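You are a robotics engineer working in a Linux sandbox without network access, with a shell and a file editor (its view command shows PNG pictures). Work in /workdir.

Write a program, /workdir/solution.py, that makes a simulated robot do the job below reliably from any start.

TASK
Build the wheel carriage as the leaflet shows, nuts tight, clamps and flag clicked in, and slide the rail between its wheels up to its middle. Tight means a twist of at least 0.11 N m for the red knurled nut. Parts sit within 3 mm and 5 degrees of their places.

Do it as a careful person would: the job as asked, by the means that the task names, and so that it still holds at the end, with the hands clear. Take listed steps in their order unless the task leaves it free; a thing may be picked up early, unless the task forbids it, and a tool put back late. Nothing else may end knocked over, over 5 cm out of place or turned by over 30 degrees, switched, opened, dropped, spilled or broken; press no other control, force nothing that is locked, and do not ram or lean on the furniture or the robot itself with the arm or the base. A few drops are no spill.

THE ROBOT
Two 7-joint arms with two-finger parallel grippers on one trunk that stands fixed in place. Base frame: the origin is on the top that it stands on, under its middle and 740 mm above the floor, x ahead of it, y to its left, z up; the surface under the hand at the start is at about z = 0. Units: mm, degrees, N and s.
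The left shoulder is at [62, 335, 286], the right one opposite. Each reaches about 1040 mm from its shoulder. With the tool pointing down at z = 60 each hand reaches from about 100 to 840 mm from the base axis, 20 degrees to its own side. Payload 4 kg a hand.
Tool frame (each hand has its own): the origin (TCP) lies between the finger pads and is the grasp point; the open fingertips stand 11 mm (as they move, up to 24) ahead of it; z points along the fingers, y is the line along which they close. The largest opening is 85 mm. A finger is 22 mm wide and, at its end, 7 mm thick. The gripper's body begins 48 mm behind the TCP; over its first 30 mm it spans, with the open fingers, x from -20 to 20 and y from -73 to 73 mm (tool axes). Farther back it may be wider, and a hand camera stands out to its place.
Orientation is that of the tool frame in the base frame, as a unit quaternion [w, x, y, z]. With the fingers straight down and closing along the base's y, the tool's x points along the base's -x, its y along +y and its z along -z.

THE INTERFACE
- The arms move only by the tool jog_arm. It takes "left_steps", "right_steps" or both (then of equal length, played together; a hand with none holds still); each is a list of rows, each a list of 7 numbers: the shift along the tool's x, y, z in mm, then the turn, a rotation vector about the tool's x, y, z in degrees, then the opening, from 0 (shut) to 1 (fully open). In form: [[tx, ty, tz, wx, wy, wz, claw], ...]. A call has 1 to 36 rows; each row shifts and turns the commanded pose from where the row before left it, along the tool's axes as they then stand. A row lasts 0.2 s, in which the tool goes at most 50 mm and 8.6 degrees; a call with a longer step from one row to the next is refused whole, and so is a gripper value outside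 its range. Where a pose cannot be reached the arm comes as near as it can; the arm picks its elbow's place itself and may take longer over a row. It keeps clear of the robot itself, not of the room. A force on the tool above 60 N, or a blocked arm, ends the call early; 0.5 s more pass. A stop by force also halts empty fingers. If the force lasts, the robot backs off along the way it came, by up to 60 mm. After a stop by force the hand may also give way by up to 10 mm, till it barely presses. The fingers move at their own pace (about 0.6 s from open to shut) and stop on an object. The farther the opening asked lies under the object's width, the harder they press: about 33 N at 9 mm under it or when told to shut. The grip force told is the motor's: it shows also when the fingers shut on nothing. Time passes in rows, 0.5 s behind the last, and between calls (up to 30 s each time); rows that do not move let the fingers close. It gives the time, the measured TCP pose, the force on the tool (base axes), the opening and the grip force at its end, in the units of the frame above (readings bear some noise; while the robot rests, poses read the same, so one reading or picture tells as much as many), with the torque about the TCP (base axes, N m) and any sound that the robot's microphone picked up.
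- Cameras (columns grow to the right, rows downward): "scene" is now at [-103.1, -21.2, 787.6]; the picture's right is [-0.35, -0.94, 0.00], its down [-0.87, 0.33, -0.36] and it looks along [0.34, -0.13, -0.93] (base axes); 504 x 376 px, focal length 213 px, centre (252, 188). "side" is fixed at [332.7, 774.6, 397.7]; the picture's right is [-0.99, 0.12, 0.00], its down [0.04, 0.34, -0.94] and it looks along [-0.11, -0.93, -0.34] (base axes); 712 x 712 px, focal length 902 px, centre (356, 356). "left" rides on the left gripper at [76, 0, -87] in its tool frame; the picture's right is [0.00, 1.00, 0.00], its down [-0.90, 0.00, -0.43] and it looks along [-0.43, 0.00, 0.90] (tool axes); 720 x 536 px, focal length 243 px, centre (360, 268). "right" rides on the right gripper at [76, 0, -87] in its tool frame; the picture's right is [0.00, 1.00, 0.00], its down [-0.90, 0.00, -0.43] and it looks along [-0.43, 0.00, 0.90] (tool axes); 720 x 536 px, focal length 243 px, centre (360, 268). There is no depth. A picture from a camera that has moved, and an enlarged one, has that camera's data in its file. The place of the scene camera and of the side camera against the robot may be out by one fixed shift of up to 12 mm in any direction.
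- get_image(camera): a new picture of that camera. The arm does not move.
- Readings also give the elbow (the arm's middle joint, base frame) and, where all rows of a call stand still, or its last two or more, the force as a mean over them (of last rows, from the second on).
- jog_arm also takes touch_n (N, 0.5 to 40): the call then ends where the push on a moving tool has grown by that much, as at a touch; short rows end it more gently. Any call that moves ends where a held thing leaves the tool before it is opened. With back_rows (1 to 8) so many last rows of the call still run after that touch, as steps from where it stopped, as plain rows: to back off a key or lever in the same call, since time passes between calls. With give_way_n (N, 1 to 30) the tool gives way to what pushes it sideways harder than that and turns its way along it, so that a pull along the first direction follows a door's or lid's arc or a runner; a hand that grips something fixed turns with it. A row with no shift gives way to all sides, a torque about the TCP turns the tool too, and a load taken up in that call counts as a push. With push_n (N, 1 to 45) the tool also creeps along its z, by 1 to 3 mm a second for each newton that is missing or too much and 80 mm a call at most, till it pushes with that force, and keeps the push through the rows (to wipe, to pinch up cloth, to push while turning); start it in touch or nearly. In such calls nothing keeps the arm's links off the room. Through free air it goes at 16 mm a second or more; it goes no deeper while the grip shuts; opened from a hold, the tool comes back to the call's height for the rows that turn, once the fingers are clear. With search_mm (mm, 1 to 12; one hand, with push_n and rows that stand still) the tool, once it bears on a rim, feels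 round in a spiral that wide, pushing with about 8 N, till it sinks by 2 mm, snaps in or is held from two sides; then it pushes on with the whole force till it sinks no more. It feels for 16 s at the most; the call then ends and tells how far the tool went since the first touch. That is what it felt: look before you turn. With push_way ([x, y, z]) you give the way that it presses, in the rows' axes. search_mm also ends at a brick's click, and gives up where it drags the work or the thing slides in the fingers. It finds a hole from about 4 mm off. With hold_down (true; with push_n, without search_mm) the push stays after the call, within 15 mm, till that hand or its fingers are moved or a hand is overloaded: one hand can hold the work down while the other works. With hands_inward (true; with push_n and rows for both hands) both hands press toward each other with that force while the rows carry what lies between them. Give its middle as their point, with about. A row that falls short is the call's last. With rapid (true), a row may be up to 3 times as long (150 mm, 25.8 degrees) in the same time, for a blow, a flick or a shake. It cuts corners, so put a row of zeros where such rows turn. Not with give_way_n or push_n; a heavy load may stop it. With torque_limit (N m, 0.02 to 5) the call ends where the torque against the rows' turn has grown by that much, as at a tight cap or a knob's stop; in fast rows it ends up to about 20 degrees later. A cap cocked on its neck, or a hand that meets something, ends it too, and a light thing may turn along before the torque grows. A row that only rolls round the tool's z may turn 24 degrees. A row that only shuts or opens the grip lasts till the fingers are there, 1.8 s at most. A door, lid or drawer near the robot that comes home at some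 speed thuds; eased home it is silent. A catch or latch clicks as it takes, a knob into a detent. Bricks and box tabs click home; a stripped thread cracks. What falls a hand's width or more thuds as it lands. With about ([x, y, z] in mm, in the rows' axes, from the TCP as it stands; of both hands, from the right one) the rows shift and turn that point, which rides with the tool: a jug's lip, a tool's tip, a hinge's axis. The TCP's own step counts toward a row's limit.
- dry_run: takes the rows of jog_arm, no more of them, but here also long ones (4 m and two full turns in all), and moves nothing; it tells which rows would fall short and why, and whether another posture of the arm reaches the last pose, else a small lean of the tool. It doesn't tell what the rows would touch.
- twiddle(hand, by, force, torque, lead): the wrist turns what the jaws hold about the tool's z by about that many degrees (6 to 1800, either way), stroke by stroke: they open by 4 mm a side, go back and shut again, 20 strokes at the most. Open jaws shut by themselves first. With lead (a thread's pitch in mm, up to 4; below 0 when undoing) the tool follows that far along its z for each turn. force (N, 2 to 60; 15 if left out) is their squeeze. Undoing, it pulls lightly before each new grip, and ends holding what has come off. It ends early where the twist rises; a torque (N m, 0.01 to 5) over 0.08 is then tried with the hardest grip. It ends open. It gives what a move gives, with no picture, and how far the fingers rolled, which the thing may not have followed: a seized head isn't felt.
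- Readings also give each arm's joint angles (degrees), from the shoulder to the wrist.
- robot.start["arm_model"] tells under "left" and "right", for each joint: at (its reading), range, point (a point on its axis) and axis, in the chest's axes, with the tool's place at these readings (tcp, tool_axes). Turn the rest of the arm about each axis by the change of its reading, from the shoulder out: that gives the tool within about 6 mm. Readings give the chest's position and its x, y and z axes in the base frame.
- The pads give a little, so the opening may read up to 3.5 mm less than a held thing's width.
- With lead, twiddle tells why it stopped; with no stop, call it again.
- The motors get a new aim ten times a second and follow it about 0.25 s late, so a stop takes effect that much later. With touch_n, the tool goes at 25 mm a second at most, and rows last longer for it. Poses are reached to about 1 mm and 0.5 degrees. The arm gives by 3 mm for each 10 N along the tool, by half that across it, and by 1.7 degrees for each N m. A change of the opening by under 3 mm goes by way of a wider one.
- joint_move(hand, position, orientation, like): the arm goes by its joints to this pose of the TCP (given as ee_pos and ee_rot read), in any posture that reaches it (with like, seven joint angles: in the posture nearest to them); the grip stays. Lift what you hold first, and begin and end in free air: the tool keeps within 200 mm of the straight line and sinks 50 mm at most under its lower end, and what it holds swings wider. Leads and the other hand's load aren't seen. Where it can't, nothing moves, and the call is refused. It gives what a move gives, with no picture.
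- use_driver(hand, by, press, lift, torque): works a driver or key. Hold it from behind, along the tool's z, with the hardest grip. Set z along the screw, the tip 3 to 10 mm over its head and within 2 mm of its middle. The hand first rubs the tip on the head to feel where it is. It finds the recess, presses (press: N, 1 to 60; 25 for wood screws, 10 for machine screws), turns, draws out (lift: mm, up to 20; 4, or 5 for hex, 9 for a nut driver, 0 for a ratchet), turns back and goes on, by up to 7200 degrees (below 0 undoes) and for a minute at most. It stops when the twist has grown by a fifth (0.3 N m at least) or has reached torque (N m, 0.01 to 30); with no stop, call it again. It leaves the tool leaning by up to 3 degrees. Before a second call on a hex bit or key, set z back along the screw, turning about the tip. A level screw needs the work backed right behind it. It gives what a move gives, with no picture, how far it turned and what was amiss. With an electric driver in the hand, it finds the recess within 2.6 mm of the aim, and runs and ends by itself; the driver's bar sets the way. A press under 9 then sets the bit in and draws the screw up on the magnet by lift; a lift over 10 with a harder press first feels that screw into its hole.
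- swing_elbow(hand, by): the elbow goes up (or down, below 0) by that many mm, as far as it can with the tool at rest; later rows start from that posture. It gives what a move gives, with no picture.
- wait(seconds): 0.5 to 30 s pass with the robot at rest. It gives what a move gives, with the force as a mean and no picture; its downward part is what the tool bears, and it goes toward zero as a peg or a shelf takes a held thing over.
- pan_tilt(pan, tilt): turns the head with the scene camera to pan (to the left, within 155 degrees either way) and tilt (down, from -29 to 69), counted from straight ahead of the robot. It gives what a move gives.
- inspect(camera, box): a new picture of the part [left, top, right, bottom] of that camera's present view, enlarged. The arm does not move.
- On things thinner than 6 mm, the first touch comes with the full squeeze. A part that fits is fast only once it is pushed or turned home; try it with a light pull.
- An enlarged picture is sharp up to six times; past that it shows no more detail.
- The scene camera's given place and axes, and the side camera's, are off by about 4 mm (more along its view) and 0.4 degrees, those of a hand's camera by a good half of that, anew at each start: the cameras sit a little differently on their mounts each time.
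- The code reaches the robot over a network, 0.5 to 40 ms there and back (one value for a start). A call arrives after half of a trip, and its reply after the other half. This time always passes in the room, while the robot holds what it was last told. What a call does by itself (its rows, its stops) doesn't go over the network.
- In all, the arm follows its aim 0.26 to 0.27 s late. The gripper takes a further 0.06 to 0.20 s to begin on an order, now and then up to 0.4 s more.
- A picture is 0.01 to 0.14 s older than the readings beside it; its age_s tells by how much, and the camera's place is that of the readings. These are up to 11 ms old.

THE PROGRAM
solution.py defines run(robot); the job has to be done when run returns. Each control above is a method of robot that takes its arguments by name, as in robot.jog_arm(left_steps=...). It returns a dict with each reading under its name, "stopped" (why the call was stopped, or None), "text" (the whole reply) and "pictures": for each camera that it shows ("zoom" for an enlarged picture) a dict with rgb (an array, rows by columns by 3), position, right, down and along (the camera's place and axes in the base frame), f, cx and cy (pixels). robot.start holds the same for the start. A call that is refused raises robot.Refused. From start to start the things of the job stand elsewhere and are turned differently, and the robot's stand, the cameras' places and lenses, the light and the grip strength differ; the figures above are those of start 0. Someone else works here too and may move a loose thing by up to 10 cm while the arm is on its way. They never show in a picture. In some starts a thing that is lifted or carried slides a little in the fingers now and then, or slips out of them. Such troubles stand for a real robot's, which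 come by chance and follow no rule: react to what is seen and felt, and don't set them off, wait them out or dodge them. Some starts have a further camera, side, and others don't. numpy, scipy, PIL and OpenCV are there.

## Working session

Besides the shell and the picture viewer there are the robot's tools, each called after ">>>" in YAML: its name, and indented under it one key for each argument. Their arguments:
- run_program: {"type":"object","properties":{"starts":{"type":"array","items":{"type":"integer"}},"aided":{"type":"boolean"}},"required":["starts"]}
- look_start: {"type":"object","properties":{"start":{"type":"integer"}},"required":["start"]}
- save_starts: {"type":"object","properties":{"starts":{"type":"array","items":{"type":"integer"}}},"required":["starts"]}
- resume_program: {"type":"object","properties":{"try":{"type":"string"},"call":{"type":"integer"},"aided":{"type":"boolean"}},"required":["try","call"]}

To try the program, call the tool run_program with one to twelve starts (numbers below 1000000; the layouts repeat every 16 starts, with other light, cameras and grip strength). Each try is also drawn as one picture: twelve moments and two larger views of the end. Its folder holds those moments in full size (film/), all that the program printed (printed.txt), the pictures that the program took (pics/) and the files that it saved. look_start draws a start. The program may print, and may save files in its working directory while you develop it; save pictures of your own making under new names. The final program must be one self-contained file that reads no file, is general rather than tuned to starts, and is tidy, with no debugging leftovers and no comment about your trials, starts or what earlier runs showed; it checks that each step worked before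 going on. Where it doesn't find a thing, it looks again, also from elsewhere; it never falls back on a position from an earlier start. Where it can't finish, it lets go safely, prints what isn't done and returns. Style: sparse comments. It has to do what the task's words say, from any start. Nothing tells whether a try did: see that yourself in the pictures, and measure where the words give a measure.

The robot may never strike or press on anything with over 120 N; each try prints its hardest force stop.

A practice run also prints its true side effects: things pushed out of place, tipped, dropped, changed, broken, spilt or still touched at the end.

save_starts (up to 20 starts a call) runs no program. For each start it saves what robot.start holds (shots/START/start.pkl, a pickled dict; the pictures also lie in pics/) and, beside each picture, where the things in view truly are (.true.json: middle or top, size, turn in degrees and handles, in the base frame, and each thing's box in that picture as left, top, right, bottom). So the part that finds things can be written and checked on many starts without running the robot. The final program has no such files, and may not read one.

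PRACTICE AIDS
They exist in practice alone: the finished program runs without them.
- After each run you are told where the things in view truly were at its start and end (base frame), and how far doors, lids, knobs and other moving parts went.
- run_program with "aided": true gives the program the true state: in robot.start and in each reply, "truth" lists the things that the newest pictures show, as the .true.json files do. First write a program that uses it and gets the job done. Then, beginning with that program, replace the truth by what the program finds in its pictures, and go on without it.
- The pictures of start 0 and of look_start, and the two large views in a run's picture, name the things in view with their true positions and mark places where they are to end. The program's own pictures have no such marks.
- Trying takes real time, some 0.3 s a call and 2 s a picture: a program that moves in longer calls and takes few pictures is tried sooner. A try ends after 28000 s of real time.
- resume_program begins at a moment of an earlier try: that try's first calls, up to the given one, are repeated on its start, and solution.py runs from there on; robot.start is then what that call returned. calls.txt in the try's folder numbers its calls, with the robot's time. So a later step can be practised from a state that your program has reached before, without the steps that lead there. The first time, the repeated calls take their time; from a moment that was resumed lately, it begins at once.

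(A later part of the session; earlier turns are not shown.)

>>> run_program:
  starts: [200,201,202,203,204,205,206,207,208,209,210,211]
  aided: false

```text
start 200: the program ran to its end; ended at 1273 s after 574 calls; force stops 0; side effects: none; picture: runs/043_start200/film.png
truly, at the start (base frame, mm): round spacer middle [390.0, 188.0, 5.0], turned -100.0 degrees; guide wheel middle [218.0, 168.0, 5.0], turned 149.0 degrees; round spacer middle [352.0, 8.0, 5.0], turned -62.0 degrees; round spacer middle [311.0, 214.0, 5.0], turned -20.0 degrees; guide wheel middle [323.0, 172.0, 5.0], turned -57.0 degrees; round spacer middle [154.0, 140.0, 5.0], turned 67.0 degrees; guide wheel middle [373.0, 248.0, 5.0], turned -60.0 degrees; round spacer middle [444.0, 273.0, 5.0], turned 169.0 degrees; hex spacer middle [382.0, 57.0, 5.0], turned 11.0 degrees; top plate middle [277.0, -187.0, 18.0], turned -88.0 degrees; slotted rail middle [434.0, 61.0, 10.0], turned -93.0 degrees; red knurled nut middle [216.0, -98.0, 6.0], turned -83.0 degrees; red knurled nut middle [161.0, -26.0, 6.0], turned -61.0 degrees; red knurled nut middle [184.0, -137.0, 6.0], turned -80.0 degrees; belt clamp middle [263.0, -253.0, 16.0], turned -88.0 degrees; belt clamp middle [264.0, -288.0, 16.0], turned -88.0 degrees
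truly, at the end (base frame, mm): round spacer middle [267.0, -12.0, 41.0], turned -101.0 degrees; guide wheel middle [224.0, 10.0, 31.0], turned -92.0 degrees; round spacer middle [267.0, -12.0, 21.0], turned -64.0 degrees; round spacer middle [224.0, 10.0, 41.0], turned 91.0 degrees; guide wheel middle [267.0, -12.0, 31.0], turned -58.0 degrees; round spacer middle [266.0, 33.0, 21.0], turned 53.0 degrees; guide wheel middle [267.0, 32.0, 31.0], turned -62.0 degrees; round spacer middle [267.0, 32.0, 41.0], turned 167.0 degrees; hex spacer middle [224.0, 10.0, 21.0], turned 142.0 degrees; top plate middle [246.0, 10.0, 49.0], turned -91.0 degrees; slotted rail middle [246.0, 9.0, 30.0], turned -90.0 degrees; red knurled nut middle [266.0, -12.0, 59.0], turned -74.0 degrees; red knurled nut middle [225.0, 10.0, 59.0], turned -56.0 degrees; red knurled nut middle [266.0, 32.0, 59.0], turned -57.0 degrees; belt clamp middle [231.0, -19.0, 56.0], turned -91.0 degrees; belt clamp middle [232.0, 39.0, 56.0], turned -90.0 degrees

start 201: the program ran to its end; ended at 1277 s after 551 calls; force stops 0; side effects: none; picture: runs/043_start201/film.png
truly, at the start (base frame, mm): round spacer middle [184.0, -514.0, 5.0], turned 58.0 degrees; guide wheel middle [221.0, -158.0, 5.0], turned -20.0 degrees; round spacer middle [288.0, -493.0, 5.0], turned -112.0 degrees; round spacer middle [320.0, -200.0, 5.0], turned 80.0 degrees; guide wheel middle [160.0, -132.0, 5.0], turned -33.0 degrees; round spacer middle [328.0, -414.0, 5.0], turned -153.0 degrees; guide wheel middle [186.0, -36.0, 5.0], turned -17.0 degrees; round spacer middle [213.0, -334.0, 5.0], turned 110.0 degrees; hex spacer middle [267.0, 17.0, 5.0], turned 129.0 degrees; top plate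 middle [472.0, -306.0, 18.0], turned -70.0 degrees; slotted rail middle [352.0, -142.0, 10.0], turned -46.0 degrees; red knurled nut middle [362.0, -382.0, 6.0], turned -155.0 degrees; red knurled nut middle [188.0, -458.0, 6.0], turned -37.0 degrees; red knurled nut middle [407.0, -477.0, 6.0], turned -12.0 degrees; belt clamp middle [480.0, -373.0, 16.0], turned -70.0 degrees; belt clamp middle [492.0, -406.0, 16.0], turned -70.0 degrees
truly, at the end (base frame, mm): round spacer middle [272.0, -248.0, 41.0], turned 57.0 degrees; guide wheel middle [257.0, -294.0, 31.0], turned -8.0 degrees; round spacer middle [303.0, -279.0, 41.0], turned -114.0 degrees; round spacer middle [272.0, -248.0, 21.0], turned -25.0 degrees; guide wheel middle [303.0, -279.0, 31.0], turned -52.0 degrees; round spacer middle [257.0, -294.0, 41.0], turned -143.0 degrees; guide wheel middle [272.0, -248.0, 31.0], turned -18.0 degrees; round spacer middle [303.0, -279.0, 21.0], turned 111.0 degrees; hex spacer middle [257.0, -294.0, 21.0], turned 137.0 degrees; top plate middle [272.0, -279.0, 49.0], turned -45.0 degrees; slotted rail middle [274.0, -279.0, 30.0], turned -44.0 degrees; red knurled nut middle [258.0, -294.0, 59.0], turned -106.0 degrees; red knurled nut middle [303.0, -280.0, 59.0], turned -30.0 degrees; red knurled nut middle [272.0, -249.0, 59.0], turned -11.0 degrees; belt clamp middle [283.0, -309.0, 56.0], turned -45.0 degrees; belt clamp middle [242.0, -269.0, 56.0], turned 134.0 degrees

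start 202: the program ran to its end; ended at 1589 s after 780 calls; force stops 0; side effects: none; picture: runs/043_start202/film.png
truly, at the start (base frame, mm): round spacer middle [198.0, -154.0, 5.0], turned -8.0 degrees; guide wheel middle [183.0, -85.0, 5.0], turned -80.0 degrees; round spacer middle [352.0, -104.0, 5.0], turned 144.0 degrees; round spacer middle [168.0, -283.0, 5.0], turned -166.0 degrees; guide wheel middle [261.0, -57.0, 5.0], turned -63.0 degrees; round spacer middle [420.0, -156.0, 5.0], turned -56.0 degrees; guide wheel middle [176.0, -17.0, 5.0], turned -82.0 degrees; round spacer middle [271.0, 92.0, 5.0], turned 28.0 degrees; hex spacer middle [220.0, 23.0, 5.0], turned 144.0 degrees; top plate middle [500.0, -222.0, 18.0], turned -52.0 degrees; slotted rail middle [408.0, -55.0, 10.0], turned -39.0 degrees; red knurled nut middle [379.0, -276.0, 6.0], turned -71.0 degrees; red knurled nut middle [443.0, -318.0, 6.0], turned -24.0 degrees; red knurled nut middle [475.0, -382.0, 6.0], turned -10.0 degrees; belt clamp middle [527.0, -283.0, 16.0], turned -52.0 degrees; belt clamp middle [549.0, -310.0, 16.0], turned -52.0 degrees
truly, at the end (base frame, mm): round spacer middle [307.0, -142.0, 21.0], turned -10.0 degrees; guide wheel middle [308.0, -142.0, 31.0], turned -76.0 degrees; round spacer middle [338.0, -174.0, 21.0], turned 22.0 degrees; round spacer middle [339.0, -173.0, 41.0], turned -160.0 degrees; guide wheel middle [293.0, -188.0, 31.0], turned -121.0 degrees; round spacer middle [293.0, -188.0, 41.0], turned -100.0 degrees; guide wheel middle [339.0, -173.0, 31.0], turned -118.0 degrees; round spacer middle [307.0, -142.0, 41.0], turned 131.0 degrees; hex spacer middle [294.0, -188.0, 21.0], turned 122.0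 degrees; top plate middle [308.0, -173.0, 49.0], turned -44.0 degrees; slotted rail middle [308.0, -173.0, 30.0], turned -45.0 degrees; red knurled nut middle [293.0, -188.0, 59.0], turned -63.0 degrees; red knurled nut middle [338.0, -174.0, 59.0], turned -15.0 degrees; red knurled nut middle [307.0, -143.0, 59.0], turned -2.0 degrees; belt clamp middle [319.0, -203.0, 56.0], turned -44.0 degrees; belt clamp middle [278.0, -163.0, 56.0], turned -44.0 degrees

start 203: the program ran to its end; ended at 1391 s after 641 calls; force stops 0; side effects: none; picture: runs/043_start203/film.png
truly, at the start (base frame, mm): round spacer middle [254.0, -107.0, 5.0], turned -107.0 degrees; guide wheel middle [268.0, 113.0, 5.0], turned 113.0 degrees; round spacer middle [277.0, 163.0, 5.0], turned -10.0 degrees; round spacer middle [276.0, 308.0, 5.0], turned -95.0 degrees; guide wheel middle [353.0, 181.0, 5.0], turned -117.0 degrees; round spacer middle [205.0, 116.0, 5.0], turned 49.0 degrees; guide wheel middle [322.0, 234.0, 5.0], turned -90.0 degrees; round spacer middle [435.0, 188.0, 5.0], turned -179.0 degrees; hex spacer middle [105.0, 35.0, 5.0], turned -6.0 degrees; top plate middle [356.0, -164.0, 18.0], turned -96.0 degrees; slotted rail middle [427.0, 43.0, 10.0], turned -87.0 degrees; red knurled nut middle [127.0, -78.0, 6.0], turned -93.0 degrees; red knurled nut middle [198.0, -94.0, 6.0], turned 15.0 degrees; red knurled nut middle [149.0, -221.0, 6.0], turned 20.0 degrees; belt clamp middle [334.0, -227.0, 16.0], turned -96.0 degrees; belt clamp middle [287.0, -253.0, 7.0], turned 77.0 degrees
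truly, at the end (base frame, mm): round spacer middle [266.0, 32.0, 21.0], turned -136.0 degrees; guide wheel middle [224.0, 10.0, 31.0], turned -4.0 degrees; round spacer middle [224.0, 10.0, 41.0], turned -126.0 degrees; round spacer middle [267.0, 32.0, 41.0], turned -44.0 degrees; guide wheel middle [267.0, -12.0, 31.0], turned -158.0 degrees; round spacer middle [266.0, -12.0, 21.0], turned -26.0 degrees; guide wheel middle [267.0, 32.0, 31.0], turned -44.0 degrees; round spacer middle [267.0, -12.0, 41.0], turned 157.0 degrees; hex spacer middle [225.0, 10.0, 21.0], turned -29.0 degrees; top plate middle [246.0, 10.0, 49.0], turned -90.0 degrees; slotted rail middle [246.0, 10.0, 30.0], turned 91.0 degrees; red knurled nut middle [266.0, -12.0, 59.0], turned -88.0 degrees; red knurled nut middle [225.0, 10.0, 59.0], turned 17.0 degrees; red knurled nut middle [266.0, 32.0, 59.0], turned 23.0 degrees; belt clamp middle [232.0, -19.0, 56.0], turned -91.0 degrees; belt clamp middle [232.0, 39.0, 56.0], turned -89.0 degrees

start 204: the program ran to its end; ended at 1427 s after 653 calls; force stops 0; side effects: none; picture: runs/043_start204/film.png
truly, at the start (base frame, mm): round spacer middle [444.0, -392.0, 5.0], turned 106.0 degrees; guide wheel middle [162.0, -175.0, 5.0], turned -6.0 degrees; round spacer middle [321.0, -147.0, 5.0], turned 161.0 degrees; round spacer middle [357.0, -167.0, 5.0], turned -99.0 degrees; guide wheel middle [129.0, -68.0, 5.0], turned -138.0 degrees; round spacer middle [336.0, -14.0, 5.0], turned -169.0 degrees; guide wheel middle [208.0, -87.0, 5.0], turned -71.0 degrees; round spacer middle [165.0, -104.0, 5.0], turned 23.0 degrees; hex spacer middle [90.0, -1.0, 5.0], turned -150.0 degrees; top plate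 middle [472.0, -252.0, 18.0], turned -36.0 degrees; slotted rail middle [284.0, -40.0, 10.0], turned -39.0 degrees; red knurled nut middle [256.0, -380.0, 6.0], turned -43.0 degrees; red knurled nut middle [333.0, -291.0, 6.0], turned -51.0 degrees; red knurled nut middle [285.0, -361.0, 6.0], turned -45.0 degrees; belt clamp middle [515.0, -303.0, 16.0], turned -36.0 degrees; belt clamp middle [581.0, -345.0, 10.0], turned 37.0 degrees
truly, at the end (base frame, mm): round spacer middle [272.0, -177.0, 41.0], turned 67.0 degrees; guide wheel middle [257.0, -223.0, 31.0], turned 155.0 degrees; round spacer middle [303.0, -208.0, 21.0], turned 153.0 degrees; round spacer middle [272.0, -177.0, 21.0], turned -102.0 degrees; guide wheel middle [272.0, -177.0, 31.0], turned 168.0 degrees; round spacer middle [303.0, -208.0, 41.0], turned -174.0 degrees; guide wheel middle [303.0, -208.0, 31.0], turned -84.0 degrees; round spacer middle [257.0, -223.0, 41.0], turned 178.0 degrees; hex spacer middle [257.0, -223.0, 21.0], turned -162.0 degrees; top plate middle [272.0, -208.0, 49.0], turned -45.0 degrees; slotted rail middle [272.0, -207.0, 30.0], turned 136.0 degrees; red knurled nut middle [272.0, -178.0, 59.0], turned -34.0 degrees; red knurled nut middle [258.0, -223.0, 59.0], turned -36.0 degrees; red knurled nut middle [303.0, -209.0, 59.0], turned -39.0 degrees; belt clamp middle [282.0, -238.0, 56.0], turned -45.0 degrees; belt clamp middle [241.0, -197.0, 56.0], turned -45.0 degrees

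start 205: the program ran to its end; ended at 1354 s after 563 calls; force stops 0; side effects: none; picture: runs/043_start205/film.png
truly, at the start (base frame, mm): round spacer middle [185.0, 275.0, 5.0], turned 139.0 degrees; guide wheel middle [302.0, -53.0, 5.0], turned 81.0 degrees; round spacer middle [115.0, -158.0, 5.0], turned 81.0 degrees; round spacer middle [80.0, 208.0, 5.0], turned -112.0 degrees; guide wheel middle [189.0, 146.0, 5.0], turned -116.0 degrees; round spacer middle [348.0, -61.0, 5.0], turned 14.0 degrees; guide wheel middle [329.0, 220.0, 5.0], turned -72.0 degrees; round spacer middle [262.0, -128.0, 5.0], turned 66.0 degrees; hex spacer middle [245.0, 99.0, 5.0], turned 151.0 degrees; top plate middle [219.0, -227.0, 18.0], turned -99.0 degrees; slotted rail middle [331.0, 83.0, 10.0], turned -93.0 degrees; red knurled nut middle [47.0, -181.0, 6.0], turned 144.0 degrees; red knurled nut middle [103.0, -92.0, 6.0], turned -64.0 degrees; red knurled nut middle [91.0, -192.0, 6.0], turned -108.0 degrees; belt clamp middle [192.0, -289.0, 16.0], turned -99.0 degrees; belt clamp middle [187.0, -324.0, 16.0], turned -99.0 degrees
truly, at the end (base frame, mm): round spacer middle [217.0, -19.0, 41.0], turned 145.0 degrees; guide wheel middle [174.0, -41.0, 31.0], turned 77.0 degrees; round spacer middle [217.0, -18.0, 21.0], turned 142.0 degrees; round spacer middle [217.0, -63.0, 41.0], turned -112.0 degrees; guide wheel middle [217.0, -63.0, 31.0], turned -112.0 degrees; round spacer middle [174.0, -41.0, 41.0], turned 11.0 degrees; guide wheel middle [217.0, -19.0, 31.0], turned -95.0 degrees; round spacer middle [217.0, -62.0, 21.0], turned 68.0 degrees; hex spacer middle [174.0, -40.0, 21.0], turned 148.0 degrees; top plate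 middle [196.0, -41.0, 49.0], turned -90.0 degrees; slotted rail middle [196.0, -40.0, 30.0], turned 89.0 degrees; red knurled nut middle [216.0, -18.0, 59.0], turned 152.0 degrees; red knurled nut middle [174.0, -40.0, 59.0], turned -59.0 degrees; red knurled nut middle [216.0, -62.0, 59.0], turned -102.0 degrees; belt clamp middle [182.0, -70.0, 56.0], turned -90.0 degrees; belt clamp middle [182.0, -12.0, 56.0], turned -89.0 degrees

start 206: the program ran to its end; ended at 1227 s after 541 calls; force stops 0; side effects: none; picture: runs/043_start206/film.png
truly, at the start (base frame, mm): round spacer middle [281.0, -52.0, 5.0], turned -170.0 degrees; guide wheel middle [254.0, 66.0, 5.0], turned -87.0 degrees; round spacer middle [204.0, 67.0, 5.0], turned 26.0 degrees; round spacer middle [272.0, -125.0, 5.0], turned 19.0 degrees; guide wheel middle [223.0, 141.0, 5.0], turned 25.0 degrees; round spacer middle [110.0, -105.0, 5.0], turned 77.0 degrees; guide wheel middle [284.0, 167.0, 5.0], turned -56.0 degrees; round spacer middle [148.0, 92.0, 5.0], turned 178.0 degrees; hex spacer middle [63.0, -78.0, 5.0], turned -85.0 degrees; top plate middle [286.0, -208.0, 18.0], turned -119.0 degrees; slotted rail middle [360.0, 30.0, 10.0], turned -90.0 degrees; red knurled nut middle [160.0, -141.0, 6.0], turned -81.0 degrees; red knurled nut middle [147.0, -195.0, 6.0], turned -54.0 degrees; red knurled nut middle [94.0, -142.0, 6.0], turned -98.0 degrees; belt clamp middle [241.0, -257.0, 16.0], turned -119.0 degrees; belt clamp middle [207.0, -284.0, 15.0], turned -31.0 degrees
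truly, at the end (base frame, mm): round spacer middle [217.0, -63.0, 21.0], turned 156.0 degrees; guide wheel middle [174.0, -40.0, 31.0], turned 147.0 degrees; round spacer middle [174.0, -40.0, 41.0], turned -95.0 degrees; round spacer middle [217.0, -63.0, 41.0], turned 18.0 degrees; guide wheel middle [217.0, -62.0, 31.0], turned 24.0 degrees; round spacer middle [217.0, -18.0, 21.0], turned -16.0 degrees; guide wheel middle [217.0, -18.0, 31.0], turned -61.0 degrees; round spacer middle [217.0, -19.0, 41.0], turned 174.0 degrees; hex spacer middle [175.0, -40.0, 21.0], turned -140.0 degrees; top plate middle [195.0, -41.0, 49.0], turned -90.0 degrees; slotted rail middle [196.0, -41.0, 30.0], turned -91.0 degrees; red knurled nut middle [174.0, -40.0, 59.0], turned -78.0 degrees; red knurled nut middle [216.0, -18.0, 59.0], turned -36.0 degrees; red knurled nut middle [216.0, -62.0, 59.0], turned -83.0 degrees; belt clamp middle [181.0, -70.0, 56.0], turned -90.0 degrees; belt clamp middle [181.0, -12.0, 56.0], turned -91.0 degrees

start 207: the program ran to its end; ended at 1329 s after 587 calls; force stops 0; side effects: none; picture: runs/043_start207/film.png
truly, at the start (base frame, mm): round spacer middle [375.0, -1.0, 5.0], turned -12.0 degrees; guide wheel middle [420.0, 297.0, 5.0], turned 32.0 degrees; round spacer middle [375.0, 333.0, 5.0], turned -62.0 degrees; round spacer middle [367.0, 283.0, 5.0], turned -127.0 degrees; guide wheel middle [461.0, 192.0, 5.0], turned -111.0 degrees; round spacer middle [587.0, 277.0, 5.0], turned -10.0 degrees; guide wheel middle [537.0, 265.0, 5.0], turned -170.0 degrees; round spacer middle [583.0, 376.0, 5.0], turned -41.0 degrees; hex spacer middle [243.0, 305.0, 5.0], turned 155.0 degrees; top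 plate middle [259.0, 54.0, 18.0], turned -156.0 degrees; slotted rail middle [487.0, 125.0, 10.0], turned -122.0 degrees; red knurled nut middle [165.0, 195.0, 6.0], turned -152.0 degrees; red knurled nut middle [216.0, 154.0, 6.0], turned -154.0 degrees; red knurled nut middle [122.0, 124.0, 6.0], turned -128.0 degrees; belt clamp middle [193.0, 42.0, 16.0], turned -156.0 degrees; belt clamp middle [161.0, 28.0, 16.0], turned -156.0 degrees
truly, at the end (base frame, mm): round spacer middle [307.0, 202.0, 41.0], turned 72.0 degrees; guide wheel middle [322.0, 156.0, 31.0], turned 30.0 degrees; round spacer middle [352.0, 188.0, 21.0], turned -35.0 degrees; round spacer middle [322.0, 157.0, 21.0], turned 164.0 degrees; guide wheel middle [307.0, 202.0, 31.0], turned -28.0 degrees; round spacer middle [321.0, 156.0, 41.0], turned -4.0 degrees; guide wheel middle [353.0, 187.0, 31.0], turned 10.0 degrees; round spacer middle [352.0, 187.0, 41.0], turned 138.0 degrees; hex spacer middle [307.0, 202.0, 21.0], turned -131.0 degrees; top plate middle [322.0, 187.0, 49.0], turned -136.0 degrees; slotted rail middle [322.0, 187.0, 30.0], turned -134.0 degrees; red knurled nut middle [321.0, 157.0, 59.0], turned -150.0 degrees; red knurled nut middle [307.0, 202.0, 59.0], turned -148.0 degrees; red knurled nut middle [352.0, 188.0, 59.0], turned -125.0 degrees; belt clamp middle [292.0, 177.0, 56.0], turned -136.0 degrees; belt clamp middle [333.0, 217.0, 56.0], turned -136.0 degrees

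start 208: the program ran to its end; ended at 1339 s after 596 calls; force stops 0; side effects: none; picture: runs/043_start208/film.png
truly, at the start (base frame, mm): round spacer middle [105.0, -145.0, 5.0], turned -13.0 degrees; guide wheel middle [204.0, 130.0, 5.0], turned 12.0 degrees; round spacer middle [368.0, -171.0, 5.0], turned -142.0 degrees; round spacer middle [150.0, 101.0, 5.0], turned -128.0 degrees; guide wheel middle [302.0, 150.0, 5.0], turned -77.0 degrees; round spacer middle [221.0, -101.0, 5.0], turned 37.0 degrees; guide wheel middle [197.0, 193.0, 5.0], turned -104.0 degrees; round spacer middle [298.0, 272.0, 5.0], turned -90.0 degrees; hex spacer middle [136.0, 154.0, 5.0], turned -16.0 degrees; top plate middle [267.0, -190.0, 18.0], turned -87.0 degrees; slotted rail middle [391.0, 28.0, 10.0], turned -95.0 degrees; red knurled nut middle [153.0, -44.0, 6.0], turned -106.0 degrees; red knurled nut middle [133.0, -90.0, 6.0], turned 38.0 degrees; red knurled nut middle [160.0, -203.0, 6.0], turned -102.0 degrees; belt clamp middle [254.0, -256.0, 16.0], turned -87.0 degrees; belt clamp middle [256.0, -291.0, 16.0], turned -87.0 degrees
truly, at the end (base frame, mm): round spacer middle [224.0, 10.0, 41.0], turned -12.0 degrees; guide wheel middle [224.0, 11.0, 31.0], turned 18.0 degrees; round spacer middle [266.0, -11.0, 41.0], turned 114.0 degrees; round spacer middle [267.0, 32.0, 21.0], turned 162.0 degrees; guide wheel middle [267.0, -12.0, 31.0], turned 175.0 degrees; round spacer middle [266.0, -12.0, 21.0], turned 9.0 degrees; guide wheel middle [267.0, 32.0, 31.0], turned -108.0 degrees; round spacer middle [267.0, 32.0, 41.0], turned -96.0 degrees; hex spacer middle [224.0, 11.0, 21.0], turned -30.0 degrees; top plate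 middle [245.0, 10.0, 49.0], turned -90.0 degrees; slotted rail middle [246.0, 10.0, 30.0], turned 90.0 degrees; red knurled nut middle [225.0, 10.0, 59.0], turned -99.0 degrees; red knurled nut middle [266.0, -12.0, 59.0], turned 42.0 degrees; red knurled nut middle [266.0, 32.0, 59.0], turned -82.0 degrees; belt clamp middle [231.0, -19.0, 56.0], turned -90.0 degrees; belt clamp middle [231.0, 39.0, 56.0], turned -90.0 degrees

start 209: the program ran to its end; ended at 1266 s after 555 calls; force stops 0; side effects: none; picture: runs/043_start209/film.png
truly, at the start (base frame, mm): round spacer middle [394.0, 139.0, 5.0], turned -9.0 degrees; guide wheel middle [269.0, 217.0, 5.0], turned -66.0 degrees; round spacer middle [236.0, 154.0, 5.0], turned -169.0 degrees; round spacer middle [342.0, 236.0, 5.0], turned 103.0 degrees; guide wheel middle [449.0, 207.0, 5.0], turned -67.0 degrees; round spacer middle [159.0, 256.0, 5.0], turned 151.0 degrees; guide wheel middle [202.0, 322.0, 5.0], turned -57.0 degrees; round spacer middle [117.0, 138.0, 5.0], turned 29.0 degrees; hex spacer middle [394.0, 33.0, 5.0], turned -174.0 degrees; top plate middle [422.0, -93.0, 18.0], turned -124.0 degrees; slotted rail middle [462.0, 75.0, 10.0], turned -89.0 degrees; red knurled nut middle [253.0, -51.0, 6.0], turned -58.0 degrees; red knurled nut middle [192.0, -3.0, 6.0], turned -105.0 degrees; red knurled nut middle [247.0, -98.0, 6.0], turned -124.0 degrees; belt clamp middle [372.0, -138.0, 16.0], turned -124.0 degrees; belt clamp middle [337.0, -163.0, 15.0], turned 50.0 degrees
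truly, at the end (base frame, mm): round spacer middle [317.0, 81.0, 21.0], turned -10.0 degrees; guide wheel middle [274.0, 60.0, 31.0], turned -67.0 degrees; round spacer middle [317.0, 38.0, 21.0], turned -171.0 degrees; round spacer middle [274.0, 60.0, 41.0], turned 103.0 degrees; guide wheel middle [317.0, 38.0, 31.0], turned -73.0 degrees; round spacer middle [317.0, 81.0, 41.0], turned 150.0 degrees; guide wheel middle [317.0, 82.0, 31.0], turned -90.0 degrees; round spacer middle [317.0, 38.0, 41.0], turned 23.0 degrees; hex spacer middle [274.0, 60.0, 21.0], turned -150.0 degrees; top plate middle [296.0, 59.0, 49.0], turned -90.0 degrees; slotted rail middle [295.0, 59.0, 30.0], turned -90.0 degrees; red knurled nut middle [275.0, 60.0, 59.0], turned -58.0 degrees; red knurled nut middle [316.0, 38.0, 59.0], turned -109.0 degrees; red knurled nut middle [316.0, 82.0, 59.0], turned -119.0 degrees; belt clamp middle [282.0, 30.0, 56.0], turned -90.0 degrees; belt clamp middle [282.0, 88.0, 56.0], turned 89.0 degrees

start 210: the program ran to its end; ended at 1339 s after 610 calls; force stops 0; side effects: none; picture: runs/043_start210/film.png
truly, at the start (base frame, mm): round spacer middle [151.0, -115.0, 5.0], turned -127.0 degrees; guide wheel middle [257.0, 136.0, 5.0], turned -111.0 degrees; round spacer middle [74.0, 36.0, 5.0], turned 93.0 degrees; round spacer middle [315.0, 117.0, 5.0], turned 57.0 degrees; guide wheel middle [334.0, 184.0, 5.0], turned -125.0 degrees; round spacer middle [294.0, -74.0, 5.0], turned 21.0 degrees; guide wheel middle [419.0, 243.0, 5.0], turned -83.0 degrees; round spacer middle [256.0, 232.0, 5.0], turned -72.0 degrees; hex spacer middle [450.0, 323.0, 5.0], turned 176.0 degrees; top plate middle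 [324.0, -176.0, 18.0], turned -102.0 degrees; slotted rail middle [400.0, 47.0, 10.0], turned -81.0 degrees; red knurled nut middle [58.0, -56.0, 6.0], turned -159.0 degrees; red knurled nut middle [201.0, -112.0, 6.0], turned -115.0 degrees; red knurled nut middle [104.0, -189.0, 6.0], turned -53.0 degrees; belt clamp middle [295.0, -237.0, 16.0], turned -102.0 degrees; belt clamp middle [288.0, -271.0, 16.0], turned -102.0 degrees
truly, at the end (base frame, mm): round spacer middle [224.0, 10.0, 41.0], turned -122.0 degrees; guide wheel middle [224.0, 10.0, 31.0], turned -106.0 degrees; round spacer middle [267.0, -11.0, 41.0], turned 88.0 degrees; round spacer middle [266.0, 32.0, 21.0], turned -147.0 degrees; guide wheel middle [267.0, -12.0, 31.0], turned -130.0 degrees; round spacer middle [266.0, -12.0, 21.0], turned 21.0 degrees; guide wheel middle [267.0, 32.0, 31.0], turned -90.0 degrees; round spacer middle [267.0, 32.0, 41.0], turned -77.0 degrees; hex spacer middle [225.0, 10.0, 21.0], turned 151.0 degrees; top plate middle [246.0, 10.0, 49.0], turned -90.0 degrees; slotted rail middle [246.0, 9.0, 30.0], turned -90.0 degrees; red knurled nut middle [266.0, -12.0, 59.0], turned -130.0 degrees; red knurled nut middle [225.0, 10.0, 59.0], turned -109.0 degrees; red knurled nut middle [266.0, 32.0, 59.0], turned -31.0 degrees; belt clamp middle [232.0, -19.0, 56.0], turned -91.0 degrees; belt clamp middle [232.0, 39.0, 56.0], turned -89.0 degrees

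start 211: the program ran to its end; ended at 1346 s after 578 calls; force stops 0; side effects: none; picture: runs/043_start211/film.png
truly, at the start (base frame, mm): round spacer middle [245.0, -48.0, 5.0], turned -144.0 degrees; guide wheel middle [267.0, -95.0, 5.0], turned 79.0 degrees; round spacer middle [247.0, -321.0, 5.0], turned -107.0 degrees; round spacer middle [270.0, -166.0, 5.0], turned -71.0 degrees; guide wheel middle [171.0, -202.0, 5.0], turned -27.0 degrees; round spacer middle [315.0, -403.0, 5.0], turned -143.0 degrees; guide wheel middle [129.0, -88.0, 5.0], turned -78.0 degrees; round spacer middle [371.0, -30.0, 5.0], turned 7.0 degrees; hex spacer middle [282.0, 64.0, 5.0], turned -64.0 degrees; top plate middle [453.0, -293.0, 18.0], turned -57.0 degrees; slotted rail middle [418.0, -134.0, 10.0], turned -49.0 degrees; red knurled nut middle [413.0, -371.0, 6.0], turned -53.0 degrees; red knurled nut middle [347.0, -422.0, 6.0], turned -78.0 degrees; red knurled nut middle [312.0, -473.0, 6.0], turned -22.0 degrees; belt clamp middle [475.0, -356.0, 16.0], turned -57.0 degrees; belt clamp middle [494.0, -386.0, 16.0], turned -57.0 degrees
truly, at the end (base frame, mm): round spacer middle [338.0, -244.0, 41.0], turned -158.0 degrees; guide wheel middle [338.0, -244.0, 31.0], turned 66.0 degrees; round spacer middle [307.0, -213.0, 21.0], turned -108.0 degrees; round spacer middle [338.0, -244.0, 21.0], turned -42.0 degrees; guide wheel middle [292.0, -258.0, 31.0], turned -27.0 degrees; round spacer middle [293.0, -258.0, 41.0], turned -145.0 degrees; guide wheel middle [307.0, -213.0, 31.0], turned -97.0 degrees; round spacer middle [307.0, -213.0, 41.0], turned 3.0 degrees; hex spacer middle [292.0, -259.0, 21.0], turned -47.0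 degrees; top plate middle [307.0, -243.0, 49.0], turned -45.0 degrees; slotted rail middle [308.0, -243.0, 30.0], turned -45.0 degrees; red knurled nut middle [293.0, -258.0, 59.0], turned -46.0 degrees; red knurled nut middle [338.0, -244.0, 59.0], turned -70.0 degrees; red knurled nut middle [307.0, -213.0, 59.0], turned -13.0 degrees; belt clamp middle [318.0, -274.0, 56.0], turned -45.0 degrees; belt clamp middle [277.0, -233.0, 56.0], turned -45.0 degrees
```

```bash
cd /workdir && cp solution.py final_043.py && for s in 200 201 202 203 204 205 206 207 208 209 210 211; do echo "== $s: printed: $(cat runs/043_start$s/printed.txt | head -5)"; done; ls runs/043_start200; head -20 runs/043_start200/calls.txt; ls runs/043_start200/film; ls runs/043_start200/pics | tail
```

```text
== 200: printed: 
== 201: printed: 
== 202: printed: 
== 203: printed: 
== 204: printed: 
== 205: printed: 
== 206: printed: 
== 207: printed: 
== 208: printed: 
== 209: printed: 
== 210: printed: 
== 211: printed: 
calls.txt
film
film.png
pics
printed.txt
solution.py
1 0.8 s dry_run
2 8.6 s jog_arm
3 9.3 s jog_arm
4 10.0 s jog_arm
5 11.7 s joint_move
6 12.4 s jog_arm
7 16.8 s joint_move
8 16.9 s dry_run
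9 25.4 s jog_arm
10 26.1 s jog_arm
11 26.9 s jog_arm
12 29.1 s joint_move
13 29.2 s dry_run
14 33.7 s jog_arm
15 34.5 s jog_arm
16 37.7 s joint_move
17 37.7 s dry_run
18 41.6 s jog_arm
19 41.6 s inspect
20 42.3 s dry_run
00_0s.png
01_48s.png
02_77s.png
03_119s.png
04_169s.png
05_212s.png
06_296s.png
07_368s.png
08_549s.png
09_981s.png
10_1108s.png
11_1273s.png
584_zoom.json
584_zoom.png
593_zoom.json
593_zoom.png
599_left.json
599_left.png
614_zoom.json
614_zoom.png
617_zoom.json
617_zoom.png
```

View /workdir/runs/043_start202/film.png

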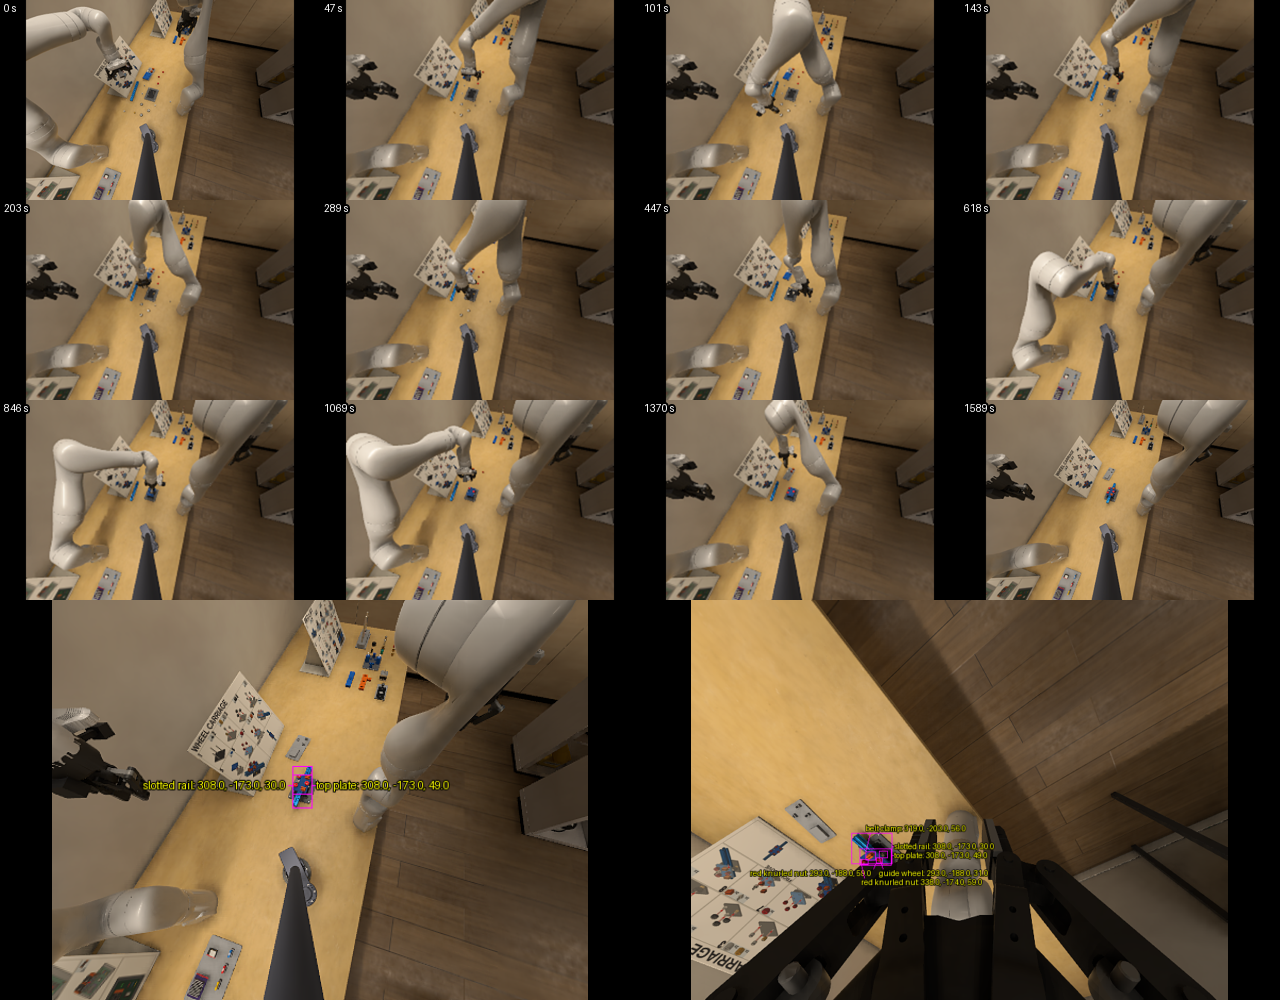

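```bash
cd /workdir && for s in 200 201 202 203 204 205 206 207 208 209 210 211; do echo "$s: $(ls runs/043_start$s/pics/*.png | tail -4 | xargs -n1 basename | tr '\n' ' ')  twiddles: $(grep -c twiddle runs/043_start$s/calls.txt)"; done; cat mont.py; sed -n '/^def run/,$p' solution.py; grep -n "def " dev/p7_build.py
```

```text
200: 593_zoom.png 599_left.png 614_zoom.png 617_zoom.png   twiddles: 9
201: 574_zoom.png 580_right.png 594_zoom.png 597_zoom.png   twiddles: 9
202: 806_zoom.png 812_right.png 826_zoom.png 831_zoom.png   twiddles: 10
203: 653_zoom.png 666_left.png 680_zoom.png 687_zoom.png   twiddles: 9
204: 674_zoom.png 684_right.png 698_zoom.png 701_zoom.png   twiddles: 9
205: 584_zoom.png 590_left.png 607_zoom.png 610_zoom.png   twiddles: 9
206: 563_zoom.png 569_left.png 583_zoom.png 586_zoom.png   twiddles: 9
207: 611_zoom.png 619_right.png 633_zoom.png 636_zoom.png   twiddles: 9
208: 611_zoom.png 622_left.png 636_zoom.png 639_zoom.png   twiddles: 9
209: 573_zoom.png 579_right.png 594_zoom.png 599_zoom.png   twiddles: 9
210: 628_zoom.png 635_left.png 649_zoom.png 656_zoom.png   twiddles: 9
211: 601_zoom.png 607_right.png 621_zoom.png 624_zoom.png   twiddles: 9
import sys
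from PIL import Image, ImageDraw
def mont(files,out,cols,scale=1.0,labels=None):
    ims=[Image.open(f).convert('RGB') if isinstance(f,str) else f for f in files]
    ims=[i.resize((int(i.width*scale),int(i.height*scale)),Image.LANCZOS) for i in ims]
    w=max(i.width for i in ims);h=max(i.height for i in ims)
    rows=(len(ims)+cols-1)//cols
    M=Image.new('RGB',(w*cols,h*rows))
    for k,i in enumerate(ims):
        if labels: ImageDraw.Draw(i).text((4,4),str(labels[k]),fill=(0,255,0))
        M.paste(i,((k%cols)*w,(k//cols)*h))
    M.save(out)
if __name__=='__main__':
    mont(sys.argv[4:],sys.argv[1],int(sys.argv[2]),float(sys.argv[3]),labels=[f[-22:] for f in sys.argv[4:]])
def run(robot):
    builder = Builder(robot)
    steps = builder.steps()
    for k, (_, step, *arguments) in enumerate(steps):
        if trouble := builder.attempt(step, *arguments):
            print(f"Stopped: {trouble}. Not done:", "; ".join(name for name, *_ in steps[k:]) + ".")
            break
    builder.withdraw()
14:    def __init__(self, robot):
18:    def prepare(self):
31:    def covers(self):
36:    def measure_carriage(self, views, by_plate):
55:    def look_across(self):
66:    def see_deck(self, views):
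75:    def reseat(self):
105:    def bring(self, kind, seat, bolt=None):
107:        def place_for(thing):
115:    def take_aim(self, seat):
128:    def hover(self, pose):
139:    def has_caught(self):
157:    def feel_in(self, seat):
169:    def push_home(self, pose, slack):
178:    def fell_into(self, seat):
184:    def build_in(self, seat, rise):
190:    def thread(self, kind, bolt=None):
207:    def straddle(self, nut, bolt):
209:        def cramp(arm):
226:    def screw_on(self, bolt):
241:    def tighten(self, nut, bolt):
258:    def press_in(self, seat):
276:    def click_in(self, kind, slot):
290:    def check_rail(self):
298:    def rail_place(self, rail):
308:    def guide_rail(self, seat):
318:    def push_rail(self, home):
333:    def clear_rail(self):
340:    def see_rail(self):
354:    def draw_rail(self, seen):
371:    def fit_rail(self):
390:    def steps(self):
401:    def attempt(self, step, *arguments):
416:    def withdraw(self):
422:def run(robot):
```

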